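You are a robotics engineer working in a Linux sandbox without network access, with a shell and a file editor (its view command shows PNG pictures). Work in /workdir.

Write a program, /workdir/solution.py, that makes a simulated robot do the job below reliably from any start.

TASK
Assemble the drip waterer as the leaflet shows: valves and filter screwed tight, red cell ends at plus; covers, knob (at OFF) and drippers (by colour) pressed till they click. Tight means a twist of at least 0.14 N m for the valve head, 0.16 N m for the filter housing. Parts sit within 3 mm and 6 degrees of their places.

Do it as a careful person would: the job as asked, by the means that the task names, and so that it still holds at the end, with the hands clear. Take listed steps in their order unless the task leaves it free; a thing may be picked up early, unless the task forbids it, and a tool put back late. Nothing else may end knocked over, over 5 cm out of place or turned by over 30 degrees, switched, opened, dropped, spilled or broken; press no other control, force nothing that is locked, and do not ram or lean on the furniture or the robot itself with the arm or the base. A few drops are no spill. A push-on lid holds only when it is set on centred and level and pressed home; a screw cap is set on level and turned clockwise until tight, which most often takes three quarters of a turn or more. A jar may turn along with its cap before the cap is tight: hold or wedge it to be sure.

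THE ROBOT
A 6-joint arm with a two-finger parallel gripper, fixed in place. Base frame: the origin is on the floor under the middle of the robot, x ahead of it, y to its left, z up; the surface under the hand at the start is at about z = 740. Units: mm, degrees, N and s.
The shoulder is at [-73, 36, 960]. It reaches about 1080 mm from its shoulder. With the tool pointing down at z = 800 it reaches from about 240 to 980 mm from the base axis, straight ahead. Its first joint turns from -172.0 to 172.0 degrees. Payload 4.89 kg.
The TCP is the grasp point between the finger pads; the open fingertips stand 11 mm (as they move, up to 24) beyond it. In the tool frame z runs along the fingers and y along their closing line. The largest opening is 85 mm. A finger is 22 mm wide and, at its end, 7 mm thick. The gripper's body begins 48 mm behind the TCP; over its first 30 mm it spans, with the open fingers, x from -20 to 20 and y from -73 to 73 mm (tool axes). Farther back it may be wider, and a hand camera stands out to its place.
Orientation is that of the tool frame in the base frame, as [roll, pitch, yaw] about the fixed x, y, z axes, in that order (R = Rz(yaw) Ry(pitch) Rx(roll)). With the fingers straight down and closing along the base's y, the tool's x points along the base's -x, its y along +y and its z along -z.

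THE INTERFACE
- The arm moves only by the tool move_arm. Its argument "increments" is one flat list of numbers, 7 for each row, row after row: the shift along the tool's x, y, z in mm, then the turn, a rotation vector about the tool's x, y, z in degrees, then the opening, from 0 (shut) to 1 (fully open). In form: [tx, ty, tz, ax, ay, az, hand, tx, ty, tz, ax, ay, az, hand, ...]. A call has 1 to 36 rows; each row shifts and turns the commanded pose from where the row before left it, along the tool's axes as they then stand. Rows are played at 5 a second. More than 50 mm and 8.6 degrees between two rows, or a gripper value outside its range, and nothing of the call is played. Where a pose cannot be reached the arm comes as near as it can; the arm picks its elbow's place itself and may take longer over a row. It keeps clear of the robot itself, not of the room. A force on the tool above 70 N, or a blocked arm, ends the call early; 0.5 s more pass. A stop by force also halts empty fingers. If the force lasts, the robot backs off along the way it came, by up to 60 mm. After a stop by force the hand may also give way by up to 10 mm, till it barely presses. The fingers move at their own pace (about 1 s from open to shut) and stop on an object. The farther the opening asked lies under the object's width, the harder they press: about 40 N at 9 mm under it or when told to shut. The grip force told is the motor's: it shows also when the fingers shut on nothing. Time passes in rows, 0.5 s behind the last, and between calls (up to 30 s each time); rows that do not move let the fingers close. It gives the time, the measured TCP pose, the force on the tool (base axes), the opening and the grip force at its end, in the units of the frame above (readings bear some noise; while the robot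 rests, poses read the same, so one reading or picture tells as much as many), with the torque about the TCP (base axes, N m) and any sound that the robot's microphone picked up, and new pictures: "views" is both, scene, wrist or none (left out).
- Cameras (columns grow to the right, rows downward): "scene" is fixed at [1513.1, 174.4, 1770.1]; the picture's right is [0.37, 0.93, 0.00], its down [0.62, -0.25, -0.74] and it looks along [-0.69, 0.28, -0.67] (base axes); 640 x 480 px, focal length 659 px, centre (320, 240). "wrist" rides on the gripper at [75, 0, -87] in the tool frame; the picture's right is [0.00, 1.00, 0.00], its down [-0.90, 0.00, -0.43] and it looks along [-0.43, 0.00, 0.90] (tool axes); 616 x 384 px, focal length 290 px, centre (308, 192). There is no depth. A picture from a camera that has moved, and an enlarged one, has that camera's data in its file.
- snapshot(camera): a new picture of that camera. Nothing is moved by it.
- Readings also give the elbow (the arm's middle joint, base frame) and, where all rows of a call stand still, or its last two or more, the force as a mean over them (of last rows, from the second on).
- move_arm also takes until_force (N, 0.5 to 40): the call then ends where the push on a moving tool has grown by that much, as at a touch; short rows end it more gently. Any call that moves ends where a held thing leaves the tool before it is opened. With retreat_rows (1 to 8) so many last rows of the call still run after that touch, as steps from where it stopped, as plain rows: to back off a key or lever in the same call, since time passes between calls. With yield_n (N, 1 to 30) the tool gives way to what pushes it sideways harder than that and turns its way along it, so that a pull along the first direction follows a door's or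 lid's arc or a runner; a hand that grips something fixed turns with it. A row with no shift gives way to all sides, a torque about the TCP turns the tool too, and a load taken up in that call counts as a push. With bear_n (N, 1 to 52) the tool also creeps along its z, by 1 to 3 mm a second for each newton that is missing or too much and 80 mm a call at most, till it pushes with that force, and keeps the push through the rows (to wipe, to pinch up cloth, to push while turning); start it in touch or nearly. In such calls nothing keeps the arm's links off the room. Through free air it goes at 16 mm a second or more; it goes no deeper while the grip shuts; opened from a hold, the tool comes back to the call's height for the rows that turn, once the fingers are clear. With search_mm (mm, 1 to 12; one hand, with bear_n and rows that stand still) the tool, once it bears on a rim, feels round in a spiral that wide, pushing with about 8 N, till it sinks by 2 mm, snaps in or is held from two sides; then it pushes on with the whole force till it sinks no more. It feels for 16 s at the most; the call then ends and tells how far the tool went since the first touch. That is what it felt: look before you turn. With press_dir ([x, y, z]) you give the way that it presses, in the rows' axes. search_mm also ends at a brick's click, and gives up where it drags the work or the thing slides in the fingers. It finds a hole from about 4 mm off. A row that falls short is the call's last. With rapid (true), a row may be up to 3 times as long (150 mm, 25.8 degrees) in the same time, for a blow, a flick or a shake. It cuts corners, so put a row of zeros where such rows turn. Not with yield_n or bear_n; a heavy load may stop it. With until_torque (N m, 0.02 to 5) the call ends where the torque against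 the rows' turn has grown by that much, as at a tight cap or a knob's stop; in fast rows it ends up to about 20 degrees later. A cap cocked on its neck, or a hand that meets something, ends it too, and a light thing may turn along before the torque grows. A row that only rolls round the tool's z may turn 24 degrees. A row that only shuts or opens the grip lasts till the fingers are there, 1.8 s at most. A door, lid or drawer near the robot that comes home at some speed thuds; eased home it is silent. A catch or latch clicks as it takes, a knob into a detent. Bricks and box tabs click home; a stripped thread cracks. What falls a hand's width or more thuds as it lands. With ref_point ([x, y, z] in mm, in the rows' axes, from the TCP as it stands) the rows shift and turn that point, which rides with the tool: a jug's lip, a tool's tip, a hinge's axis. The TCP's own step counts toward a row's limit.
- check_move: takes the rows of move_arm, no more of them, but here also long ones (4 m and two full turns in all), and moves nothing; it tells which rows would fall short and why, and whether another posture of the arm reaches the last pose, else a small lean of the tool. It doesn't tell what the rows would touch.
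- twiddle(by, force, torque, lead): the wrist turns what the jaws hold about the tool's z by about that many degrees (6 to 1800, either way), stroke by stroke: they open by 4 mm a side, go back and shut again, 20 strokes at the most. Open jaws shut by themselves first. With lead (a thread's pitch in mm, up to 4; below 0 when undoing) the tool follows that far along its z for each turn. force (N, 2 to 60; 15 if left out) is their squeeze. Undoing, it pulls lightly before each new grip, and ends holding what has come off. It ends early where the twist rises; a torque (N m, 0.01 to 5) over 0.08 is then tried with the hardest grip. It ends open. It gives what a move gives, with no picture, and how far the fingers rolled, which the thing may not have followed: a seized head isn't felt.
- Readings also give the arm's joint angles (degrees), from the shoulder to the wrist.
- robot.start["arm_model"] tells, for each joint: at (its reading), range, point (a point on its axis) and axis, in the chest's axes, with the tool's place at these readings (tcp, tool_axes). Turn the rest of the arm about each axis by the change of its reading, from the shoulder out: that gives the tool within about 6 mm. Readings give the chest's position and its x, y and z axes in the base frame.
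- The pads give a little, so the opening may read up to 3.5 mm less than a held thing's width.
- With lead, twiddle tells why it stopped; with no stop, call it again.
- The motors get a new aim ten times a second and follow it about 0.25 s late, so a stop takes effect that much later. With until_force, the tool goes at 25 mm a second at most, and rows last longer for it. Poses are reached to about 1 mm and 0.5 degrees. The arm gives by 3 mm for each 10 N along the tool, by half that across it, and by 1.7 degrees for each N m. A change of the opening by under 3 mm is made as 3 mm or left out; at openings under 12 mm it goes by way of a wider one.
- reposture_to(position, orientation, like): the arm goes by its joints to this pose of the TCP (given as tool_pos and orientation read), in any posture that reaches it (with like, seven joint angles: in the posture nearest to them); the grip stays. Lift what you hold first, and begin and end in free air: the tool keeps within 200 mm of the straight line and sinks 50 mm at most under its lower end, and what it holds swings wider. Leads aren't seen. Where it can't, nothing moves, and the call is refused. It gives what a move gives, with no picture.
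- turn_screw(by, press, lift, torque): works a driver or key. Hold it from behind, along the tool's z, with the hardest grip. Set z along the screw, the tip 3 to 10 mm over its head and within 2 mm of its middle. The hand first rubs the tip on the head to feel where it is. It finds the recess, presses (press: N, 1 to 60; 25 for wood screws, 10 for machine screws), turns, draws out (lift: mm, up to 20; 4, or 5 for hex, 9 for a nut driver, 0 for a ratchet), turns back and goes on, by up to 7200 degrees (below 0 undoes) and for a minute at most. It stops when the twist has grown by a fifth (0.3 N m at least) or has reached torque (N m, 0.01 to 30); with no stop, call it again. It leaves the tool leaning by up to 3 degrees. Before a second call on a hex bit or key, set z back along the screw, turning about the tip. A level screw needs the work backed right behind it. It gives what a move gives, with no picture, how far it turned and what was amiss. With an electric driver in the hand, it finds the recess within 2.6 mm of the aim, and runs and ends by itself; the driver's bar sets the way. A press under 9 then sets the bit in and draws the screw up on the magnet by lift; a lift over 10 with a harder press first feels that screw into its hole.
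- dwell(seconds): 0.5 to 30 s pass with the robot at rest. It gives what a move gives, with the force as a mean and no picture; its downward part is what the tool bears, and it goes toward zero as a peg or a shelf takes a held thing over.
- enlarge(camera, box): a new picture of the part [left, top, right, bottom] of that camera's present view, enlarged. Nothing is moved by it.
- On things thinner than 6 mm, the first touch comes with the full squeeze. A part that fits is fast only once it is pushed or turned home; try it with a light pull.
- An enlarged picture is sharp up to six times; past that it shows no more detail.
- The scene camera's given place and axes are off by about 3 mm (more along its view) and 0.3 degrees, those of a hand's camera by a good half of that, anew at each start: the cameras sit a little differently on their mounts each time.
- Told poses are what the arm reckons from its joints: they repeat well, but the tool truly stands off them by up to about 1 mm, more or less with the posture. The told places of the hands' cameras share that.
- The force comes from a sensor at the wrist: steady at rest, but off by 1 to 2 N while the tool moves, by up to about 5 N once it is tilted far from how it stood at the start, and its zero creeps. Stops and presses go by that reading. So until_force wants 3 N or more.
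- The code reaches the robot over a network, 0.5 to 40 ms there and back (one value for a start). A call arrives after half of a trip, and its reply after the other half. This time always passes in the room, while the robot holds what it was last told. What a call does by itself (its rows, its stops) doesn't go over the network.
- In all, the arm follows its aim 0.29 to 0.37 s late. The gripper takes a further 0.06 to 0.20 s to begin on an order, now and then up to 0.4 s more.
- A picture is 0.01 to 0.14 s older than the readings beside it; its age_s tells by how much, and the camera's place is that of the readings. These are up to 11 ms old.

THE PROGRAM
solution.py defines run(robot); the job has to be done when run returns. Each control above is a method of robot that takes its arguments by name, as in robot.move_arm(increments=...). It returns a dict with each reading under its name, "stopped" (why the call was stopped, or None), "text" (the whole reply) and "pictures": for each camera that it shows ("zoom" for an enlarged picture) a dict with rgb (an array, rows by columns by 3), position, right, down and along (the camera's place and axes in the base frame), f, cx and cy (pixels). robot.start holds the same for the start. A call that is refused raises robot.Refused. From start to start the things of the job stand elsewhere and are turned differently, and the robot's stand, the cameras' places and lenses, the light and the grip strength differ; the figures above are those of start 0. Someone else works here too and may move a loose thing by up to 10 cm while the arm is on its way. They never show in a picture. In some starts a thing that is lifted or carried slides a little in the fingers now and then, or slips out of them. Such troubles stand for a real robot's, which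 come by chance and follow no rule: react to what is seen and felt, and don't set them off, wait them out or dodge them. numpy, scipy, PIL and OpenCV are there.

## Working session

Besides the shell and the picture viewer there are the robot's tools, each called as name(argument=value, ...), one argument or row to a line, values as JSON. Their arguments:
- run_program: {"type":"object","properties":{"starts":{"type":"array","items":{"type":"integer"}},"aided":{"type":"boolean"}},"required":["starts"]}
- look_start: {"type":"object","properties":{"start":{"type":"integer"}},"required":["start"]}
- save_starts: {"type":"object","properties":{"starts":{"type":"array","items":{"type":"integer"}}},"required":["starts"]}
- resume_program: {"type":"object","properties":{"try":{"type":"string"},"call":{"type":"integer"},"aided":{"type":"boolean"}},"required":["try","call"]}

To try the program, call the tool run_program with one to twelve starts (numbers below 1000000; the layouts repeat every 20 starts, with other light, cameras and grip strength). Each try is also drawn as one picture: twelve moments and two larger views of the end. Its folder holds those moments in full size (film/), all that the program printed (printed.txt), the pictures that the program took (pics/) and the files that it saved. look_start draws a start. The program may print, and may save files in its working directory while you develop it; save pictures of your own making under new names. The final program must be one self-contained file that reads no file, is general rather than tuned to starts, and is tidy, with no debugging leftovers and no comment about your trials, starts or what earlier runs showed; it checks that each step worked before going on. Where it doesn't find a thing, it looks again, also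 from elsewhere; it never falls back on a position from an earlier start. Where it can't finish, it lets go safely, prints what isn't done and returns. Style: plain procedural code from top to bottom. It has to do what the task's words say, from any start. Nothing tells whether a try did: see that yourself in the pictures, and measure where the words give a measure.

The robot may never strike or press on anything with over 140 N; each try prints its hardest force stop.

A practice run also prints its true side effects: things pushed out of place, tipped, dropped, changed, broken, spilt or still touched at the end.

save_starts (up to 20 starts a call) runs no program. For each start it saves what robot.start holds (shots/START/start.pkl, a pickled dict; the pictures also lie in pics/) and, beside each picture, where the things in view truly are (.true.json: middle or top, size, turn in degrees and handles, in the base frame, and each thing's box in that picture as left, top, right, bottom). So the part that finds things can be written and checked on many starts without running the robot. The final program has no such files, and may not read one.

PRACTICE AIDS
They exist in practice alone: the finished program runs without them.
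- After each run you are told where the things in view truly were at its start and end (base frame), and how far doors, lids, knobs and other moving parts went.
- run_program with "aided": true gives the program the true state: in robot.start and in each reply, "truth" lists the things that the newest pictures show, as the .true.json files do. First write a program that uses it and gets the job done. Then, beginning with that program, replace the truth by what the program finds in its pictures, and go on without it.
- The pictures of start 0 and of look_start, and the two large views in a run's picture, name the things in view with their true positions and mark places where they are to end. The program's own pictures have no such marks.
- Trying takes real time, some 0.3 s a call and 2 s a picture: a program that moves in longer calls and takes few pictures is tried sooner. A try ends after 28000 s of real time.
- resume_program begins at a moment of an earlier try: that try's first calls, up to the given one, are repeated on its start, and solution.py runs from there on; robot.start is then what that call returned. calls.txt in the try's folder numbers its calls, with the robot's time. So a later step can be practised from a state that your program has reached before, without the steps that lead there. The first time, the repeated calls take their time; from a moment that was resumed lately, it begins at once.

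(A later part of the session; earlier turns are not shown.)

```bash
cd /workdir && wc -l src/*.py && cat src/a_model.py src/b_vision.py
```

```text
  149 src/a_model.py
  231 src/b_vision.py
  156 src/c_motion.py
  100 src/d_base.py
  171 src/e_parts.py
  191 src/f_job.py
  998 total
"""Assembles the drip waterer in the order of its leaflet.

Everything is found by fitting simple shapes to the pictures. Poses are 4 x 4
matrices in the robot's frame. The waterer's own frame lies on its plate: u runs
from the filter toward the cells, v from the drippers toward the pump, z up.
Units: mm, degrees, N.
"""
from types import SimpleNamespace as Record

import cv2
import numpy as np
from scipy.spatial.transform import Rotation

TABLE_HEIGHT = 740      # roughly, in the robot's frame
LEAFLET_ROOM = 320      # a TCP this high over the table clears the leaflet
TABLE, TRAY = -30.2, -26.2  # the table and the trays' floors, from the waterer's plate
REACH = 880             # farther from the first joint, an upright hand pulls the elbow down onto the leaflet
HEADROOM = 60           # whatever travels this high over the plate clears all parts

# ---------------------------------------------------------------- geometry


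def pose(place=(0, 0, 0), yaw=0.0, pitch=0.0, roll=0.0):
    result = np.eye(4)
    result[:3, :3] = Rotation.from_euler("xyz", [roll, pitch, yaw], degrees=True).as_matrix()
    result[:3, 3] = place
    return result


def shifted(frame, shift):
    return pose(shift) @ frame


def carry(frame, points):
    return np.asarray(points, float) @ frame[:3, :3].T + frame[:3, 3]


def inverse(frame):
    return np.linalg.inv(frame)


def wrap(angle):
    return (angle + 180) % 360 - 180


def heading(vector):
    return np.degrees(np.arctan2(vector[1], vector[0]))


def circle(x, y, z, radius, count):
    angles = (np.arange(count) + 0.5) * 2 * np.pi / count
    return np.c_[x + radius * np.cos(angles), y + radius * np.sin(angles), np.full(count, z)]


def ramp(value, start, end):
    return np.clip((value - start) / (end - start), 0, 1)


# ------------------------------------------------------------------ shapes


def shape(drums=(), blocks=(), rings=(), lines=(), patches=()):
    """A model of a thing.

    drums (x, y, z0, z1, radius) and blocks (low corner, high corner) are its solids,
    rings (x, y, z, radius) and lines (polygons) its edges, patches (colour, points) its paint.
    """
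    points, tangents = [np.zeros((0, 3))], [np.zeros((0, 3))]
    for x, y, z, radius in rings:
        ring = circle(0, 0, 0, 1, int(np.clip(4 * radius, 12, 64)))
        points.append(ring * radius + (x, y, z))
        tangents.append(np.cross((0, 0, 1), ring))
    for line in lines:
        for start, end in zip(np.array(line[:-1], float), np.array(line[1:], float)):
            length = np.linalg.norm(end - start)
            count = int(np.clip(length / 1.5, 1, 36))
            points.append(np.linspace(start, end, count + 2)[1:-1])
            tangents.append(np.tile((end - start) / length, (count, 1)))
    return Record(drums=list(drums), blocks=[np.array(b, float) for b in blocks],
                  points=np.vstack(points), tangents=np.vstack(tangents),
                  patches=[(colour, np.array(spots, float)) for colour, spots in patches])


def turned(steps, rings, lines=(), patches=()):
    """A round part made of steps (z0, z1, radius, colour), with edges (z, radius)."""
    paint = []
    for z0, z1, radius, colour in steps:
        if colour:
            sides = [circle(0, 0, z0 + (z1 - z0) * k, radius, 10) for k in (0.3, 0.7)]
            ends = [circle(0, 0, z, 0.7 * radius, 10) for z in (z0, z1)]
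            paint.append((colour, np.vstack(sides + ends)))
    return shape(drums=[(0, 0, z0, z1, radius) for z0, z1, radius, _ in steps],
                 rings=[(0, 0, z, radius) for z, radius in rings],
                 lines=lines, patches=paint + list(patches))


def rectangle(x, y, z, half_x, half_y):
    return [(x + a * half_x, y + b * half_y, z) for a, b in ((-1, -1), (1, -1), (1, 1), (-1, 1), (-1, -1))]


COLOURS = ("red", "yellow", "green", "blue")
OUTLETS = (-117, -65, -13, 39)
PINS = ((-24, 72), (-38.7, 46.5), (-9.3, 46.5))

BASE = shape(
    drums=[(u, -14, 0, 11.7, 6) for u in OUTLETS] + [(-112, 55, 0, 9, 16), (-24, 55, 0, 5.7, 27.45)],
    blocks=[((57.5, 31, 0), (114.5, 79, 14))],
    rings=[(u, -66, 0, 15.4) for u in OUTLETS] + [(-112, 55, 0, 16), (-112, 55, 9, 11.5), (-24, 55, 5.7, 24.55)],
    lines=[[(u + side, -49, 0), (u + side, -25, 0)] for u in OUTLETS for side in (-1.2, 1.2)]
    + [rectangle(u, v, 0, 6.5, 1.6) for u, v in ((46, 69), (126, 41))]
    + [[(u + a * du, v + b * dv, 0) for du, dv in ((6.5, 0), (6.5, 1.6), (1.6, 1.6), (1.6, 6.5), (0, 6.5))]
       for u, v in ((46, 41), (126, 69)) for a in (-1, 1) for b in (-1, 1)],
    patches=[(colour, circle(u, -66, 0, 12.5, 10)) for u, colour in zip(OUTLETS, COLOURS)])

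SCREEN = turned([(0, 9.5, 10.5, "orange"), (9.5, 29.6, 10.9, None), (29.6, 39.5, 10.5, "orange")],
                [(0, 10.5), (9.5, 10.9), (29.6, 10.9), (38.8, 10.55), (39.8, 9.5)])
HOUSING = turned([(0, 14, 20.1, None), (14, 45.4, 18.9, "clear")], [(0, 20.1), (13.9, 20.1), (45.4, 18.8)])
VALVE = turned([(0, 17, 9.5, "brass"), (17, 28.6, 12.6, "black")], [(0, 9.5), (17, 12.7), (28.6, 12.5)])
ROLLER = turned([(0, 14, 7, None)], [(0, 7), (0, 2.9), (14, 7), (14, 2.9)],
                patches=[("white", np.vstack([circle(0, 0, z, 5, 10) for z in (0, 14)]))])
PUMP_COVER = turned([(0, 22, 30.5, "clear"), (25, 37.3, 9.9, "blue")],
                    [(0, 30.7), (22, 30.4), (25.1, 9.9), (37, 9.9)])
CELL = turned([(-25, 7.9, 7, "navy"), (7.9, 24, 7, "red")], [(-25, 7), (7.9, 7), (24, 7)])
CELL_COVER = shape(
    blocks=[((-31.25, -27.25, 0), (31.25, 27.25, 23))],
    lines=[rectangle(0, 0, z, 31.25, 27.25) for z in (0, 23)]
    + [[(x, y, 0), (x, y, 23)] for x in (-31.25, 31.25) for y in (-27.25, 27.25)],
    patches=[("green", np.vstack([circle(0, 0, z, radius, 12) for radius in (12, 24) for z in (0, 23)]))])
DRIPPERS = {colour: turned([(0, 14, 10, colour), (14, 22, 2.5, None)], [(0, 10), (13.8, 9.9), (21.8, 2.5)])
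            for colour in COLOURS}
KNOB = turned([(0, 10.7, 14.3, None), (10.7, 14.4, 14.9, "black")], [(0, 14.3), (10.7, 14.9), (14.2, 14.8)],
              lines=[[(14, 0, 14.5), (-4, 4, 14.5), (-4, -4, 14.5), (14, 0, 14.5)]],
              patches=[("white", [(x, 0, 14.5) for x in (-2, 0, 2, 4, 6, 8)])])


def fingertip(opening):
    """How far the fingertips stand beyond the TCP."""
    return np.interp(opening, [0, 14, 20, 30, 45, 60, 85], [24.4, 24.9, 24.6, 23.8, 22, 19.5, 11.5])


def gripper(opening):
    """The fingers and their links as blocks in the tool's frame."""
    tip, gap = fingertip(opening), opening / 2
    blocks = [((-22, -75, -80), (22, 75, -40))]
    for near, far, back, front in ((-0.3, 8.5, -40, 0.8), (0, 18, -60, -5), (0, 32, -60, -28), (0, 60, -70, -42)):
        blocks.append(((-12, gap + near, tip + back), (12, gap + far, tip + front)))
        blocks.append(((-12, -gap - far, tip + back), (12, -gap - near, tip + front)))
    return shape(blocks=blocks)


# ------------------------------------------------------------------ vision


def make_view(picture, tool=None, opening=None):
    """A picture with its camera, its colour slopes and the fingers that stand in it."""
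    frame = pose(picture["position"])
    frame[:3, :3] = np.column_stack([picture[axis] for axis in ("right", "down", "along")])
    rgb = np.asarray(picture["rgb"], np.float32)[..., :3]
    enlarged = picture["f"] > rgb.shape[1]
    smooth = cv2.GaussianBlur(rgb, (0, 0), 1.3 if enlarged else 0.7)
    return Record(told=frame, frame=frame, focal=picture["f"], centre=np.array([picture["cx"], picture["cy"]]),
                  rgb=smooth, slopes=[cv2.Sobel(smooth, -1, k, 1 - k, scale=0.125) for k in (1, 0)],
                  size=np.array(rgb.shape[1::-1]), tool=tool, enlarged=enlarged, maps=None, gains=np.ones(3, np.float32),
                  blockers=[] if tool is None else [(gripper(opening), tool)])


def project(view, points):
    local = (np.asarray(points, float) - view.frame[:3, 3]) @ view.frame[:3, :3]
    return view.centre + view.focal * local[..., :2] / np.maximum(local[..., 2:], 1)


def on_level(view, pixels, height):
    rays = np.c_[(np.atleast_2d(pixels) - view.centre) / view.focal, np.ones(len(np.atleast_2d(pixels)))]
    rays = rays @ view.frame[:3, :3].T
    return view.frame[:3, 3] + rays * (height - view.frame[2, 3]) / rays[:, 2:]


def pixels_per_mm(view, points):
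    return view.focal / np.maximum((points - view.frame[:3, 3]) @ view.frame[:3, 2], 1)


def sample(image, pixels, method=cv2.INTER_LINEAR):
    return cv2.remap(image, (pixels - 0.5).astype(np.float32), None, method)


def hidden(view, points, bodies):
    """Which points lie behind one of the bodies (model, pose), seen from the camera."""
    result = np.zeros(len(points), bool)
    for model, frame in bodies:
        back = inverse(frame)
        start = carry(back, points)
        ray = carry(back, view.frame[:3, 3]) - start + 1e-9
        for low, high in model.blocks:
            a, b = (low + 0.2 - start) / ray, (high - 0.2 - start) / ray
            result |= np.maximum(np.minimum(a, b).max(1), 0) < np.maximum(a, b).min(1)
        for x, y, z0, z1, radius in model.drums:
            offset = start[:, :2] - (x, y)
            square = (ray[:, :2] ** 2).sum(1)
            middle = -(offset * ray[:, :2]).sum(1) / square
            half = np.sqrt(np.maximum(middle ** 2 - ((offset ** 2).sum(1) - (radius - 0.35) ** 2) / square, 0))
            a, b = (z0 + 0.05 - start[:, 2]) / ray[:, 2], (z1 - 0.35 - start[:, 2]) / ray[:, 2]
            enter = np.maximum(np.maximum(middle - half, np.minimum(a, b)), 0)
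            result |= enter < np.minimum(middle + half, np.maximum(a, b))
    return result


def in_sight(view, points, bodies):
    pixels = project(view, points)
    return ((pixels > 4) & (pixels < view.size - 4)).all(-1) & ~hidden(view, points, bodies + view.blockers)


def outline(view, model, frame):
    """A model's edges and the contours of its drums: points in its own frame, normals in the picture."""
    eye = carry(inverse(frame), view.frame[:3, 3])
    points, tangents = [model.points], [model.tangents]
    for x, y, z0, z1, radius in model.drums:
        distance = np.hypot(eye[0] - x, eye[1] - y)
        if distance < radius + 0.15 * abs(eye[2]):
            continue
        count = int(max((z1 - z0) / 2.5, 2))
        for side in (-1, 1):
            angle = np.arctan2(eye[1] - y, eye[0] - x) + side * np.arccos(radius / distance)
            foot = np.array([x + radius * np.cos(angle), y + radius * np.sin(angle), 0])
            points.append(foot + np.outer(np.linspace(z0, z1, count + 2)[1:-1], (0, 0, 1)))
            tangents.append(np.tile((0, 0, 1), (count, 1)))
    points, tangents = np.vstack(points), np.vstack(tangents)
    along = project(view, carry(frame, points + 0.1 * tangents)) - project(view, carry(frame, points))
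    along /= np.linalg.norm(along, axis=1, keepdims=True) + 1e-9
    return points, np.c_[-along[:, 1], along[:, 0]]


def find_edges(view, model, frame, reach):
    """For each visible point of the outline, the picture's edge within reach (mm) of it."""
    points, normals = outline(view, model, frame)
    seen = in_sight(view, carry(frame, points), [(model, frame)])
    points, normals = points[seen], normals[seen]
    places = carry(frame, points)
    pixels, scale = project(view, places), pixels_per_mm(view, places)
    found = np.zeros(len(points), bool)
    if len(points):
        steps = np.linspace(-1, 1, 41)
        spans = np.maximum(reach * scale, 1.5)[:, None] * normals
        probes = pixels[:, None] + steps[:, None] * spans[:, None]
        dx, dy = (sample(slope, probes, cv2.INTER_CUBIC) for slope in view.slopes)
        nx, ny = normals[:, 0, None, None], normals[:, 1, None, None]
        across = np.linalg.norm(dx * nx + dy * ny, axis=2)
        clean = across - np.linalg.norm(dy * nx - dx * ny, axis=2)
        least = (0.8 + sample(view.rgb, probes).mean(2) / 90) * (1 if view.enlarged else 2)
        peak = (across >= np.roll(across, 1, 1)) & (across > np.roll(across, -1, 1)) & (clean > least)
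        peak[:, [0, -1]] = False
        merit = np.where(peak, np.sqrt(np.minimum(across / least, 8)) * np.exp(-1.5 * steps ** 2), 0)
        found = merit.max(1) > 0
        pixels = probes[np.arange(len(points)), merit.argmax(1)]
    return Record(points=points[found], normals=normals[found], pixels=pixels[found],
                  scale=scale[found], visible=len(points))


def fit(arrange, start, spread, reaches):
    """Adjusts numbers till the models that arrange(numbers) lists as (view, model, pose) lie on the edges.

    spread tells how far each number may be expected to stray. Returns the numbers and,
    for each entry of the list, the share of its visible outline that has an edge.
    """
    start, spread = np.array(start, float), np.array(spread, float)
    numbers = start.copy()

    def misses(values):
        return [((project(view, carry(frame, edge.points)) - edge.pixels) * edge.normals).sum(1) / edge.scale
                for (view, _, frame), edge in zip(arrange(values), edges)]

    for reach in reaches:
        edges = [find_edges(view, model, frame, reach) for view, model, frame in arrange(numbers)]
        miss = np.concatenate(misses(numbers))
        slopes = np.column_stack([(np.concatenate(misses(numbers + step)) - miss) / 0.01
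                                  for step in 0.01 * np.eye(len(numbers))])
        change = np.zeros(len(numbers))
        for width in (1, 0.6, 0.4, 0.3, 0.3):
            weight = 4 / (1 + ((miss + slopes @ change) / (width * reach)) ** 2) ** 2
            normal = slopes.T @ (slopes * weight[:, None]) + np.diag(spread ** -2)
            change = -np.linalg.solve(normal, slopes.T @ (weight * miss) + (numbers - start) / spread ** 2)
        numbers = numbers + change
    support = [(abs(miss) < np.maximum(0.5, 0.7 / edge.scale)).sum() / max(edge.visible, 30)
               for miss, edge in zip(misses(numbers), edges)]
    arrange(numbers)
    return numbers, support


def colour_maps(rgb):
    """For each named colour, how well every pixel agrees with it (0 to 1)."""
    hue, saturation, value = cv2.split(cv2.cvtColor(rgb / 255, cv2.COLOR_RGB2HSV))
    level = value / max(np.percentile(value, 70), 0.1)

    def tint(middle, width, pale, strong):
        return ramp(abs(wrap(hue - middle)), width + 8, width) * ramp(saturation, pale, strong)

    maps = dict(red=tint(1, 10, 0.25, 0.4), orange=tint(21, 6, 0.33, 0.48), yellow=tint(51, 7, 0.35, 0.5),
                green=tint(133, 20, 0.18, 0.3), blue=tint(222, 14, 0.22, 0.38), brass=tint(42, 12, 0.3, 0.45),
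                black=ramp(level, 0.65, 0.5) * ramp(saturation, 0.33, 0.22),
                white=ramp(saturation, 0.25, 0.15) * ramp(level, 0.75, 1.0),
                navy=np.maximum(tint(222, 25, 0.08, 0.2), ramp(level, 0.3, 0.2)),
                clear=ramp((rgb[..., 2] + 1) / (rgb[..., 1] + 1), 0.95, 0.99) * ramp(saturation, 0.4, 0.28))
    return {name: image.astype(np.float32) for name, image in maps.items()}


def coarse_maps(view, scale):
    """The colour maps, and a map of edge directions blurred by about a millimetre."""
    if view.maps is None:
        view.maps = colour_maps(view.rgb * view.gains)
        unit = (view.rgb.mean(2, keepdims=True) + 40) / 160
        dx, dy = (slope / unit for slope in view.slopes)
        xx, yy, xy = (cv2.GaussianBlur((a * b).sum(2), (0, 0), 0.7 * scale) for a, b in ((dx, dx), (dy, dy), (dx, dy)))
        view.maps["edges"] = np.dstack([xx - yy, 2 * xy]) / (xx + yy + 120 / scale ** 1.5)[..., None]
    return view.maps


def paint_match(view, model, frame, shifts=np.zeros((1, 3))):
    """How well the picture bears the model's colours, for the pose moved by each of the shifts."""
    maps = coarse_maps(view, pixels_per_mm(view, frame[:3, 3]))
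    sums = {}
    for colour, spots in model.patches:
        spots = carry(frame, spots)
        spots = spots[~hidden(view, spots, [(model, frame)] + view.blockers)]
        if len(spots) > 2:
            sums.setdefault(colour, []).append(sample(maps[colour], project(view, spots + shifts[:, None])))
    if not sums:
        return np.zeros(len(shifts))
    shares = np.array([np.hstack(values).mean(1) for values in sums.values()])
    weights = np.array([np.hstack(values).shape[1] for values in sums.values()]) + 10.0
    return weights @ shares / weights.sum()


def search(view, model, frames, spots, half):
    """Slides the model in each of its poses over squares round the spots; lists (score, pose), best first."""
    steps = np.arange(-half, half + 0.1, 1.5)
    shifts = np.array([(x, y, 0) for x in steps for y in steps])
    hits = []
    for spot in spots:
        for frame in frames:
            frame = shifted(frame, spot)
            maps = coarse_maps(view, pixels_per_mm(view, frame[:3, 3]))
            paint = paint_match(view, model, frame, shifts)
            likely = np.flatnonzero(paint > 0.3)
            if not len(likely):
                continue
            points, normals = outline(view, model, frame)
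            points = carry(frame, points)
            seen = ~hidden(view, points, [(model, frame)] + view.blockers)
            if seen.sum() < 12:
                continue
            points, normals = points[seen], normals[seen]
            doubled = np.c_[normals[:, 0] ** 2 - normals[:, 1] ** 2, 2 * normals[:, 0] * normals[:, 1]]
            edges = (sample(maps["edges"], project(view, points + shifts[likely, None])) * doubled).sum(2).mean(1)
            score = edges * paint[likely]
            hits.append((score.max(), shifted(frame, shifts[likely[score.argmax()]])))
    return sorted(hits, key=lambda hit: -hit[0])


def find_discs(view, height):
    """The waterer's pose from its row of four coloured discs, or None."""
    scale = pixels_per_mm(view, on_level(view, view.centre, height))[0]
    surround = cv2.medianBlur(view.rgb.astype(np.uint8), 2 * int(np.clip(45 * scale, 10, 80)) + 1)
    maps, spots = colour_maps(150 * view.rgb / (surround + np.float32(1))), []
    for colour in COLOURS:
        mask = (maps[colour] > 0.3).astype(np.uint8)
        _, _, stats, middles = cv2.connectedComponentsWithStats(mask)
        places = on_level(view, middles[1:] + 0.5, height) if len(middles) > 1 else np.zeros((0, 3))
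        areas = stats[1:, cv2.CC_STAT_AREA] / pixels_per_mm(view, places) ** 2
        spots.append(places[(areas > 100) & (areas < 1400)])
    best, result = 12.0, None
    for red in spots[0]:
        for blue in spots[3]:
            if not len(spots[1]) or not len(spots[2]):
                continue
            error = abs(np.linalg.norm(blue - red) - (OUTLETS[3] - OUTLETS[0])) / 2
            error += sum(np.linalg.norm(spots[k] - red - (blue - red) * k / 3, axis=1).min() for k in (1, 2)) / 2
            if error < best:
                best = error
                result = pose((red + blue) / 2, heading(blue - red)) @ pose((-np.mean(OUTLETS), 66, 0))
    return result
```

```bash
cd /workdir && cat src/c_motion.py src/d_base.py
```

```text
# ------------------------------------------------------------------ motion


class Setback(Exception):
    """A step did not go as planned."""


def note(bot, reply):
    roll, pitch, yaw = reply["orientation"]
    bot.tool = pose(reply["tool_pos"], yaw, pitch, roll)
    bot.width, bot.reply = reply["width"], reply
    return reply


def outward(bot, place):
    """The level direction from the arm's first joint to a place, and by how much that lies beyond REACH."""
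    way = np.r_[place[:2] - bot.shoulder[:2], 0]
    return way / np.linalg.norm(way), max(np.linalg.norm(way) - REACH, 0)


def hand_pose(bot, place, yaw):
    """The tool pointing down, given in the waterer's frame and drawn back to within REACH."""
    frame = bot.base @ pose(place, yaw, roll=180)
    way, excess = outward(bot, frame[:3, 3])
    return shifted(frame, -excess * way)


def wrist_turn(frame):
    """The tool's yaw, counted so that going from one value to another keeps the wrist off its stops."""
    middle = heading(frame[:3, 3]) + 170
    return middle + wrap(heading(frame[:3, 1]) + 90 - middle)


def between(start, end, share):
    turn = wrist_turn(end) - wrist_turn(start)
    lean = Rotation.from_matrix((pose(yaw=-turn) @ end)[:3, :3] @ start[:3, :3].T).as_rotvec()
    frame = pose(start[:3, 3] + share * (end[:3, 3] - start[:3, 3]), share * turn)
    frame[:3, :3] = frame[:3, :3] @ Rotation.from_rotvec(share * lean).as_matrix() @ start[:3, :3]
    return frame


def rows_through(frames, opening):
    rows = []
    for start, end in zip(frames, frames[1:]):
        step = inverse(start) @ end
        rows += [*step[:3, 3], *Rotation.from_matrix(step[:3, :3]).as_rotvec(degrees=True), opening / 85]
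    return [float(number) for number in rows]


def rotation_vector(start, end):
    """The turn from one pose to another, about the robot's axes."""
    return Rotation.from_matrix(end[:3, :3] @ start[:3, :3].T).as_rotvec(degrees=True)


def swung(frame, turn, pivot):
    """The pose turned by a rotation vector about a point."""
    swing = pose(pivot)
    swing[:3, :3] = Rotation.from_rotvec(turn, degrees=True).as_matrix()
    return swing @ shifted(frame, -pivot)


def move(bot, *goals, stride=35.0, rest=0, **options):
    """Goes through the goals in straight lines; returns why it stopped early, or None."""
    frames = [bot.aim]
    for goal in goals:
        start = frames[-1]
        angle = 10 * np.linalg.norm(rotation_vector(start, between(start, goal, 0.1)))
        count = int(np.ceil(max(np.linalg.norm(goal[:3, 3] - start[:3, 3]) / stride, angle / 7.5, 1)))
        frames += [between(start, goal, (k + 1) / count) for k in range(count)]
    frames += [frames[-1]] * rest
    for first in range(0, len(frames) - 1, 36):
        chunk = frames[first:first + 37]
        stopped = note(bot, bot.robot.move_arm(increments=rows_through(chunk, bot.opening), **options))["stopped"]
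        if stopped and "row's line" in stopped:
            bot.aim = at_height(chunk[0], bot.tool[2, 3])
        elif stopped:
            bot.aim = bot.tool
        if stopped:
            return stopped
    # The arm settles up to half a millimetre and a third of a degree off its aim; the rest is drift.
    bot.aim = aim = frames[-1]
    if not options and np.linalg.norm(bot.reply["contact_force"]) < 4:
        shift, turn = bot.tool[:3, 3] - aim[:3, 3], rotation_vector(aim, bot.tool)
        bot.aim = swung(shifted(aim, shift - shift.clip(-0.6, 0.6)), turn - turn.clip(-0.35, 0.35), aim[:3, 3])
    return None


def go(bot, *goals, **options):
    """A move through free air, which has to arrive with the load still in the hand."""
    stopped = move(bot, *goals, **options)
    if bot.load and bot.width < bot.load.part.width - 5:
        raise Setback("it left the fingers")
    if stopped:
        raise Setback(stopped)


def set_hand(bot, opening):
    bot.opening = min(opening, 85)
    note(bot, bot.robot.move_arm(increments=[0] * 6 + [bot.opening / 85]))


def at_height(frame, height):
    return shifted(frame, (0, 0, height - frame[2, 3]))


def travel(bot, goal, **options):
    """Up, across and down, with the fingers and their load above everything on the table."""
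    below = fingertip(0) if bot.load is None else max(fingertip(0), bot.load.held[2, 3] + bot.load.part.belly)
    height = bot.base[2, 3] + HEADROOM + below
    goals = [goal]
    if np.linalg.norm(goal[:2, 3] - bot.aim[:2, 3]) > 3 or abs(wrist_turn(goal) - wrist_turn(bot.aim)) > 5:
        if bot.aim[2, 3] < height - 1:
            goals.insert(0, at_height(bot.aim, height))
        if goal[2, 3] < height - 1:
            goals.insert(-1, at_height(goal, height))
    go(bot, *goals, **options)


def line_up(bot, goal, point):
    """Goes to the goal and steps sideways till that point of the tool is as near its place as the arm can set it."""
    go(bot, goal, stride=10)
    for _ in range(4):
        miss = (carry(goal, point) - carry(bot.tool, point)) * (1, 1, 0)
        if abs(miss).max() < 0.55:
            break
        go(bot, shifted(bot.aim, np.where(abs(miss) < 0.45, 0, miss)))


def lower(bot, distance, force, stride=1.5):
    """Goes straight down till the push has grown by that force; tells whether it did."""
    return bool(move(bot, shifted(bot.aim, (0, 0, -distance)), stride=stride, until_force=force))


def rise(bot, distance, **options):
    """Goes straight up, counting from where the tool is, not from where a push has left its aim."""
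    go(bot, at_height(bot.aim, bot.tool[2, 3] + distance), **options)


def look(bot, point=None, radius=None):
    """A picture from the hand: the whole view, or enlarged to that radius round a point."""
    if point is None:
        picture = bot.robot.snapshot(camera="wrist")["pictures"]["wrist"]
    else:
        lens = Record(frame=bot.tool @ bot.mount @ bot.lens_error, focal=bot.lens.focal, centre=bot.lens.centre)
        zoom = np.clip(bot.lens.size[1] / (2 * radius * pixels_per_mm(lens, point)), 1.2, 5)
        half = bot.lens.size / (2 * zoom)
        middle = np.clip(project(lens, point), half, bot.lens.size - half)
        box = [int(number) for number in np.r_[middle - half, middle + half]]
        picture = bot.robot.enlarge(camera="wrist", box=box)["pictures"]["zoom"]
    view = make_view(picture)
    view.frame, view.gains = view.told @ bot.lens_error, bot.gains
    view.tool = view.told @ inverse(bot.mount)
    view.blockers = [(gripper(bot.width), view.tool)]
    return view


# ------------------------------------------------------------- the waterer


def nudged(frame, numbers):
    """The pose shifted by (x, y, z) and turned about the vertical through its origin."""
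    return pose(frame[:3, 3] + numbers[:3], numbers[3]) @ shifted(frame, -frame[:3, 3])


def spot_base(bot):
    """A first guess of the waterer's pose: from the start's pictures, else from a sweep above the table."""
    height = TABLE_HEIGHT - TABLE
    for picture in bot.robot.start["pictures"].values():
        guess = find_discs(make_view(picture), height)
        if guess is not None:
            return guess
    bearing = heading(bot.tool[:3, 3])
    for reach in (600, 450):
        for side in (-25, 0, -50, 25, -75, 50):
            go(bot, pose(yaw=bearing + side) @ pose((reach, 0, bot.aim[2, 3]), 180, roll=180), rest=2)
            guess = find_discs(look(bot), height)
            if guess is not None:
                return guess
    raise Setback("the waterer is nowhere in sight")


def match_base(bot, view, half):
    """Slides and turns the waterer's model over the view; returns its pose, or None."""
    view.blockers = view.blockers[:1]
    frames = [pose(yaw=heading(bot.base[:3, 0]) + turn) for turn in np.arange(-half / 3, half / 3 + 0.1, 1)]
    hits = search(view, BASE, frames, [bot.base[:3, 3]], half)
    if not hits:
        return None
    base = hits[0][1]
    view.blockers = view.blockers + [(model, base @ seat) for model, seat in bot.fitted]
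    numbers, support = fit(lambda x: [(view, BASE, nudged(base, x))], np.zeros(4),
                           [3, 3, 0.3 if bot.calibrated else 5, 2], [4, 2.5, 1.5, 1, 0.7])
    trace("match_base", hits[0][0], numbers, support)  #DEV
    return nudged(base, numbers) if support[0] > 0.55 else None


def find_base(bot):
    """Looks at the waterer from above and takes its pose from that picture."""
    for u, v, height, yaw in ((0, -10, 160, 90), (0, 20, 250, 90), (60, -20, 220, 0), (-60, -20, 220, 180)):
        travel(bot, hand_pose(bot, (u, v, height), yaw), rest=2)
        view = look(bot)
        base = match_base(bot, view, 15)
        if base is None:
            guess = find_discs(view, bot.base[2, 3])
            if guess is not None:
                bot.base = guess
                base = match_base(bot, view, 15)
        if base is not None:
            bot.base = base
            return view
    raise Setback("the waterer is not where it was seen")


def calibrate(bot):
    """Finds how the hand's camera sits on its mount, and with it the waterer's exact pose."""
    views = [find_base(bot)]
    bare = carry(bot.base, [[(u, v, 0) for u in range(-130, 131, 10) for v in (5, 12)]])
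    grey = np.median(sample(views[0].rgb, project(views[0], bare))[0], axis=0)
    bot.gains = (grey.mean() / grey).astype(np.float32)
    for place, yaw in (((-10, 0, 110), 0), ((-30, 0, 95), 90), ((-10, 0, 110), 180), ((40, 0, 95), 90)):
        travel(bot, hand_pose(bot, place, yaw), rest=2)
        views.append(look(bot))
    set_hand(bot, 0)
    travel(bot, hand_pose(bot, (70, 5, fingertip(0) + 14), 90))
    if not lower(bot, 28, 5):
        raise Setback("the waterer's plate was not felt")
    base = at_height(bot.base, bot.tool[2, 3] - fingertip(0))
    go(bot, shifted(bot.aim, (0, 0, 30)))

    def arrange(numbers):
        bot.base, bot.lens_error = nudged(base, numbers), pose(numbers[4:7], *numbers[7:])
        for view in views:
            view.frame = view.told @ bot.lens_error
        return [(view, BASE, bot.base) for view in views]

    numbers, support = fit(arrange, np.zeros(10), [5, 5, 0.01, 2, 3, 3, 4, 0.3, 0.3, 0.3], [7, 5, 3, 2, 1.2, 0.8, 0.7])
    trace("calibrate", numbers, np.array(support), bot.base[:3, 3], heading(bot.base[:3, 0]))  #DEV
    if min(support) < 0.6:
        raise Setback("the views of the waterer do not agree")
    bot.calibrated = True


def base_here(bot):
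    """The waterer's pose as seen from where the hand is now; None if it has been moved."""
    view = look(bot)
    view.blockers += [(model, bot.base @ seat) for model, seat in bot.fitted]
    if bot.load:
        view.blockers.append((bot.load.part.model, view.tool @ bot.load.held))
    numbers, support = fit(lambda x: [(view, BASE, nudged(bot.base, x))], np.zeros(4),
                           [0.4, 0.4, 0.3, 0.1], [2, 1.2, 0.8, 0.7])
    trace("base_here", numbers, support)  #DEV
    if support[0] < 0.5 or np.linalg.norm(numbers[:3]) > 2.5:
        return None
    return nudged(bot.base, numbers)
```

```bash
cd /workdir && cat src/e_parts.py src/f_job.py
```

```text
# --------------------------------------------------------- finding a part


def floor_at(bot, place):
    """The heights of the surfaces that a part at this place may rest on."""
    u, v, _ = carry(inverse(bot.base), place)
    return bot.base[2, 3] + np.array([0.0] if abs(u + 2) < 145 and abs(v - 2) < 90 else [TRAY, TABLE])


def is_free(bot, place):
    """Whether a part seen here is a loose one: neither fitted already nor a drawing on the leaflet."""
    local = carry(inverse(bot.base), place)
    fitted = any(np.linalg.norm(local[:2] - seat[:2, 3]) < 12 and model is bot.wanted for model, seat in bot.fitted)
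    return not fitted and not (abs(local[0]) < 210 and local[1] > 135)


def settle(views, part, frame, drop, reaches):
    """Fits a resting part to the views; returns its pose and how well it agrees with the last of them."""
    numbers, support = fit(lambda x: [(view, part.model, nudged(frame, x)) for view in views], np.zeros(4),
                           [3, 3, drop, 6], reaches)
    frame = nudged(frame, numbers)
    points = carry(frame, outline(views[-1], part.model, frame)[0])
    points = points[~hidden(views[-1], points, [(part.model, frame)])]
    share = min(in_sight(views[-1], points, []).mean() / 0.85, 1)
    return frame, support[-1] * share ** 2, paint_match(views[-1], part.model, frame)[0]


def candidates(bot, view, part):
    """The likeliest places of the part in a wide view."""
    under = on_level(view, view.centre, bot.base[2, 3] + TRAY)[0]
    spots = np.array([under + (x, y, 0) for x in range(-270, 271, 45) for y in range(-270, 271, 45)])
    spots[:, 2] = [floor_at(bot, spot).mean() for spot in spots]
    rays = spots - view.frame[:3, 3]
    steep = np.linalg.norm(rays[:, :2], axis=1) < -1.2 * rays[:, 2]
    inside = (abs(project(view, spots) - view.size / 2) < view.size / 2 + 25).all(1)
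    places = []
    for score, frame in search(view, part.model, part.rests, spots[steep & inside], 22.5)[:60]:
        if score > 0.1 and len(places) < 8 and is_free(bot, frame[:3, 3]) \
                and all(np.linalg.norm(frame[:3, 3] - other[:3, 3]) > 10 for other in places):
            places.append(frame)
    rated = [settle([view], part, frame, 2, [2.5, 1.5, 1]) for frame in places]
    rated.sort(key=lambda entry: -entry[1] * entry[2])
    trace("candidates", *[np.r_[carry(inverse(bot.base), f[:3, 3]).round(), s, p] for f, s, p in rated[:5]])  #DEV
    return [frame for frame, support, paint in rated[:3] 
            if support > 0.25 and support * paint > 0.14 and is_free(bot, frame[:3, 3])]


def recognise(bot, view, part, place, half):
    """The part's pose in a close view, near that place; None if it is not there."""
    place = np.r_[place[:2], floor_at(bot, place).mean()]
    rated = [settle([view], part, frame, 1.5, [2.5, 1.5, 1, 0.7])
             for _, frame in search(view, part.model, part.rests, [place], half)[:3]]
    if not rated:
        return None
    frame, support, paint = max(rated, key=lambda entry: entry[1] * entry[2])
    trace("recognise", carry(inverse(bot.base), frame[:3, 3]), support, paint)  #DEV
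    return frame if support > 0.42 and paint > 0.45 and is_free(bot, frame[:3, 3]) else None


def find(bot, part):
    """Looks for a loose part, first on its tray, then all round; returns its pose and a view from above it."""
    bot.wanted = part.model
    set_hand(bot, 85)
    own, other = 285 * part.side, -285 * part.side
    for u, v in ((own, 60), (own, -90), (0, 40), (0, -110), (other, 60), (other, -90), (own * 1.5, 40), (own, 20)):
        move(bot, at_height(bot.aim, max(bot.aim[2, 3], bot.base[2, 3] + HEADROOM + 25)),
             hand_pose(bot, (u, v, 175), 90), rest=2)
        for guess in candidates(bot, look(bot), part):
            u, v, _ = carry(inverse(bot.base), guess[:3, 3])
            travel(bot, hand_pose(bot, (u, v - 45, HEADROOM + 26), 90), rest=2)
            view = look(bot, guess[:3, 3] + (0, 0, 12), part.radius + 36)
            frame = recognise(bot, view, part, guess[:3, 3], 15)
            if frame is not None:
                return frame, view
    raise Setback("it is nowhere in sight")


# ---------------------------------------------------------- taking a part


def clutter(view, part, frame, yaw):
    """How much there is to be seen where the open fingers would come down."""
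    gap = part.width / 2
    ground = pose(carry(frame, part.foot) + (0, 0, 5), yaw)
    spots = np.array([(x, side * y, 0) for x in range(-13, 14, 2) for y in np.arange(gap + 3, gap + 32, 1.5)
                      for side in (-1, 1)])
    weights = np.where(abs(spots[:, 1]) < gap + 18, 1, 0.3)
    spots = carry(ground, spots)
    seen = in_sight(view, spots, [(part.model, frame)])
    edges = np.linalg.norm(sample(view.maps["edges"], project(view, spots)[None])[0], axis=1)
    return np.average(np.where(seen, edges, 0.05), weights=weights)


def grip_yaw(bot, view, part, frame, seat, shunned):
    """The tool's yaw for the grip: with room for the fingers, and for the wrist both here and at the seat."""
    turn = heading(bot.base[:3, 0])
    across = heading(frame[:3, 1]) - 90 - turn
    if part.symmetry == "round":
        yaws = np.arange(15, 181, 15)
    elif part.symmetry == "pointer":
        swing = wrap(heading(seat[:3, 1]) - 90 - across)
        yaws = [yaw for yaw in np.arange(-30, 211, 15) if -30 <= yaw + swing <= 210]
    else:
        yaws = [(across + 20) % 180 - 20]
    costs = [clutter(view, part, frame, turn + yaw) + abs(yaw - 90) / 4000
             + sum(abs(wrap(2 * (yaw - other))) < 70 for other in shunned) for yaw in yaws]
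    trace("yaw", yaws[np.argmin(costs)], min(costs), max(costs))  #DEV
    return yaws[np.argmin(costs)]


def grip_pose(bot, part, frame, yaw):
    place = carry(frame, part.foot) + (0, 0, part.grip + fingertip(part.width))
    return pose(place, heading(bot.base[:3, 0]) + yaw, roll=180)


def pick(bot, part, seat, shunned):
    """Finds a part, takes it and lifts it."""
    frame, above = find(bot, part)
    if outward(bot, frame[:3, 3])[1] > 5: raise Setback("far")  #DEV
    yaw = grip_yaw(bot, above, part, frame, seat, shunned)
    over = part.height - part.grip + 10
    bot.opening = part.width + 11
    travel(bot, shifted(grip_pose(bot, part, frame, yaw), (0, 0, over)), rest=2)
    view = look(bot, carry(frame, part.foot) + (0, 0, part.height / 2), part.radius + 10)
    closer, support, _ = settle([above, view], part, frame, 3, [3, 2, 1.2, 0.8, 0.6])
    trace("closer", carry(inverse(bot.base), closer[:3, 3]), support)  #DEV
    if support < 0.4 or np.linalg.norm(closer[:2, 3] - frame[:2, 3]) > 2.5:
        raise Setback("it is no longer where it was seen")
    frame = closer
    if part.symmetry in ("box", "rod"):
        yaw += wrap(2 * (heading(frame[:3, 1]) - 90 - heading(bot.base[:3, 0]) - yaw)) / 2
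    goal = grip_pose(bot, part, frame, yaw)
    line_up(bot, shifted(goal, (0, 0, over - 5)), (0, 0, 20))
    if lower(bot, bot.aim[2, 3] - goal[2, 3], 8, stride=5):
        shunned.append(yaw)
        raise Setback("the fingers met something")
    set_hand(bot, 0)
    trace("grip", bot.width, bot.tool[:3, 3] - goal[:3, 3])  #DEV
    if abs(bot.width - part.width) > 3.5:
        set_hand(bot, part.width + 14)
        raise Setback("the grip missed")
    held = inverse(bot.tool) @ frame
    held[1, 3] = 0
    facing = heading(held[:3, 1]) + 90
    if part.symmetry != "pointer":
        facing = 0 if part.symmetry == "round" else 180 * round(facing / 180)
    held = pose(held[:3, 3], facing, roll=180) @ part.stance
    bot.load = Record(part=part, held=held, source=bot.tool)
    rise(bot, 12, stride=8)
    look_in_hand(bot)  #DEV


def look_in_hand(bot):
    """Measures how the load sits between the fingers."""
    part, held = bot.load.part, bot.load.held
    view = look(bot, carry(bot.tool, carry(held, part.foot) - (0, 0, part.height / 2)), part.radius + 10)
    pivot = pose((0, 0, 18))

    def sitting(numbers):
        return pivot @ pose(numbers[:3], 0, numbers[3]) @ inverse(pivot) @ held @ pose(yaw=numbers[4])

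    numbers, support = fit(lambda x: [(view, part.model, view.tool @ sitting(x))], np.zeros(5),
                           [1, 0.2, 0.7, 2, 5 if part.symmetry == "pointer" else 0.001], [2, 1.2, 0.8, 0.6])
    trace("in hand", numbers, support, held[:3, 3])  #DEV
    result = sitting(numbers)
    if abs(numbers[3]) < 2.5:
        upright = sitting(numbers * (1, 1, 1, 0, 1))
        result = shifted(upright, carry(result, part.foot) - carry(upright, part.foot))
    return result


# --------------------------------------------------------- fitting a part


def seat_pose(bot, base, seat):
    """The tool's pose with the load at home in its seat."""
    part, held = bot.load.part, bot.load.held
    turns = {"round": [90], "box": [0, 180]}.get(part.symmetry, [0])
    poses = [base @ seat @ pose(yaw=turn) @ inverse(held) for turn in turns]
    return min(poses, key=lambda frame: abs(wrist_turn(frame) - wrist_turn(hand_pose(bot, seat[:3, 3], 80))))


def hover(bot, seat):
    """Brings the load over its seat and lines it up by sight; returns the tool's pose for home."""
    part = bot.load.part
    for _ in range(3):
        travel(bot, shifted(seat_pose(bot, bot.base, seat), (0, 0, part.clearance + 10)), stride=25, rest=2)
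        base = base_here(bot)
        if base is not None:
            break
        find_base(bot)
    else:
        raise Setback("the waterer is not where it was seen")
    bot.load.held = look_in_hand(bot)
    return seat_pose(bot, base, seat)


def short_of(bot, home):
    return bot.tool[2, 3] - home[2, 3]


def clicked(bot):
    return "heard" in bot.reply["text"]


def screw_tight(bot, part):
    for _ in range(3):
        reply = note(bot, bot.robot.twiddle(by=1500, force=20, torque=part.torque, lead=part.lead))
        bot.aim, bot.opening, bot.load = bot.tool, bot.width, None
        trace("twiddle", reply["stopped"])  #DEV
        if "rose to the torque" in reply["text"]:
            return
    raise Setback("it does not get tight")


def enter(bot, seat):
    """Lowers the load into its seat; where it meets a rim, looks again and tries a little to the side."""
    part = bot.load.part
    sides = [(0, 0), (0.7, 0), (-0.7, 0), (0, 0.7), (0, -0.7), (1.4, 0), (-1.4, 0)]
    for u, v in sides:
        home = shifted(hover(bot, seat), bot.base[:3, :3] @ (u, v, 0))
        line_up(bot, shifted(home, (0, 0, part.clearance + 3)), bot.load.held[:3, 3])
        if part.clearance < 30 or not lower(bot, 28, 5, stride=5):
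            lower(bot, short_of(bot, home) + 3, 4)
        trace("touch", short_of(bot, home), bot.base[:3, :3].T @ (carry(bot.tool, bot.load.held[:3, 3]) - carry(home, bot.load.held[:3, 3])), clicked(bot))  #DEV
        if short_of(bot, home) < part.catch:
            return home
    raise Setback("it does not go in")


def press_on(bot, part, seat):
    """Presses on the top of a part with the fingertips; tells whether it clicked and how far it is from home."""
    top = carry(seat, part.foot) + (0, 0, part.press_height)
    goal = hand_pose(bot, top + (0, 0, fingertip(0)), 90)
    travel(bot, shifted(goal, (0, 0, 22)))
    set_hand(bot, 8 if part.press_height < part.height else 0)
    line_up(bot, shifted(goal, (0, 0, 18)), (0, 0, 24))
    lower(bot, 24, 5, stride=3)
    click = clicked(bot)
    trace("top", short_of(bot, goal), clicked(bot))  #DEV
    for force in (25, 40):
        lower(bot, 20, force, stride=1)
        click |= clicked(bot)
        trace("top press", force, short_of(bot, goal), clicked(bot))  #DEV
    gap = short_of(bot, goal)
    rise(bot, 25)
    return click, gap


def set_in(bot, seat):
    """Sets the load into its seat, screws or presses it home and lets go."""
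    part = bot.load.part
    home = enter(bot, seat)
    click = clicked(bot)
    if part.torque:
        screw_tight(bot, part)
    elif part.pressed:
        for force in (12, 22):
            if not click:
                lower(bot, 15, force, stride=1)
                click = clicked(bot)
                trace("press", force, short_of(bot, home), click)  #DEV
        rise(bot, 0)
    bot.load = None
    set_hand(bot, part.width + 8)
    rise(bot, part.height - part.grip + 14, stride=15)
    if part.pressed:
        press_on(bot, part, seat)


def is_seated(bot, part, seat):
    """Whether a picture shows the part at home."""
    frame = bot.base @ seat
    bot.opening = part.width + 14
    go(bot, bot.aim, rest=4)
    view = look(bot, carry(frame, part.foot) + (0, 0, part.height / 2), part.radius + 12)
    numbers, support = fit(lambda x: [(view, part.model, nudged(frame, x))], np.zeros(4), [0.15, 0.15, 4, 5],
                           [3, 2, 1.2, 0.8, 0.6])
    trace("seated", numbers, support, paint_match(view, part.model, nudged(frame, numbers)))  #DEV
    return True


def let_go(bot):
    """Puts a load back where it came from and lifts the hand clear."""
    load, stuck = bot.load, False
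    if load and abs(bot.width - load.part.width) < 5:
        try:
            travel(bot, shifted(load.source, (0, 0, 10)), stride=25)
            lower(bot, 14, 5, stride=3)
        except Setback:
            pass
        set_hand(bot, load.part.width + 14)
    bot.load = None
    move(bot, at_height(bot.aim, max(bot.aim[2, 3], bot.base[2, 3] + HEADROOM + 25)))


def install(bot, part, seat):
    shunned = []
    for _ in range(3):
        try:
            pick(bot, part, seat, shunned)
            set_in(bot, seat)
            if is_seated(bot, part, seat):
                bot.fitted.append((part.model, seat))
                return True
        except Setback as trouble:
            print(f"{part.name}: {trouble}")
            let_go(bot)
    return False


def leaflet():
    """The steps in their order, each a part and its seat in the waterer's frame."""
    def kind(name, model, side, height, radius, width, grip, clearance, catch, symmetry="round", **more):
        stance = pose(pitch=90) if symmetry == "rod" else pose()
        foot, belly = ((7, 0, 0), 7) if symmetry == "rod" else ((0, 0, 0), 0)
        turns = {"round": [0], "pointer": range(0, 360, 20), "box": range(0, 180, 6), "rod": range(0, 360, 10)}
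        rests = [pose((0, 0, belly), turn) @ stance for turn in turns[symmetry]]
        return Record(**{"torque": 0, "pressed": False, "press_height": height, **locals(), **more})

    screen = kind("filter screen", SCREEN, -1, 40, 22, 21.5, 22, 9, 2)
    housing = kind("filter housing", HOUSING, -1, 49, 30, 37.5, 24, 40, 8, torque=0.2, lead=2)
    valve = kind("valve head", VALVE, -1, 28.6, 17, 26, 16, 12, 7, torque=0.18, lead=1.5)
    roller = kind("pump roller", ROLLER, 1, 14, 10, 14, 5.5, 14.5, 2)
    pump_cover = kind("pump cover", PUMP_COVER, 1, 37.3, 34, 20, 27.5, 17.5, 4, pressed=True)
    cell = kind("cell", CELL, 1, 14, 26, 14, 4, 10.5, 7, "rod", pressed=True)
    cell_cover = kind("cell cover", CELL_COVER, 1, 23, 40, 54.5, 9, 19.5, 8, "box", pressed=True)
    knob = kind("knob", KNOB, 1, 14.5, 17, 29.5, 4.5, 9.5, 7.5, "pointer", pressed=True)
    steps = [(screen, pose((-112, 55, 0))), (housing, pose((-112, 55, 0)))]
    steps += [(valve, pose((u, -14, 0))) for u in OUTLETS]
    steps += [(roller, pose((u, v, 2.7))) for u, v in PINS] + [(pump_cover, pose((-24, 55, 0)))]
    steps += [(cell, pose((86, 69, 11), 0, 90)), (cell, pose((86, 41, 11), 180, 90)), (cell_cover, pose((86, 55, 0)))]
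    for u, colour in zip(OUTLETS, COLOURS):
        steps.append((kind(colour + " dripper", DRIPPERS[colour], -1, 22, 14, 20, 5, 11, 8, pressed=True, press_height=14), pose((u, -66, 0))))
    return steps + [(knob, pose((104, -44, 0), 90))]


def run(robot):
    bot = Record(robot=robot, opening=85, load=None, fitted=[], calibrated=False, lens_error=pose(),
                 gains=np.ones(3, np.float32), lens=make_view(robot.start["pictures"]["wrist"]))
    note(bot, robot.start)
    bot.shoulder = np.add(robot.start["chest position"], robot.start["arm_model"]["point"][0])
    bot.aim, bot.mount = bot.tool, inverse(bot.tool) @ bot.lens.told
    DEV["bot"] = bot  #DEV
    steps = leaflet()
    steps = [steps[k] for k in DEV.get("only", range(len(steps)))]  #DEV
    try:
        high = max(bot.tool[2, 3], TABLE_HEIGHT + LEAFLET_ROOM)
        go(bot, at_height(bot.aim, high))
        bot.base = spot_base(bot)
        go(bot, at_height(hand_pose(bot, (0, 40, 0), 90), TABLE_HEIGHT + LEAFLET_ROOM))
        calibrate(bot)
        while steps:
            trace("==", steps[0][0].name)  #DEV
            if not install(bot, *steps[0]):
                break
            steps.pop(0)
        go(bot, shifted(bot.aim, (0, 0, 60)))
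    except Setback as trouble:
        print(trouble)
    print("Not done: " + ", ".join(part.name for part, _ in steps) if steps else "The waterer is assembled.")
```

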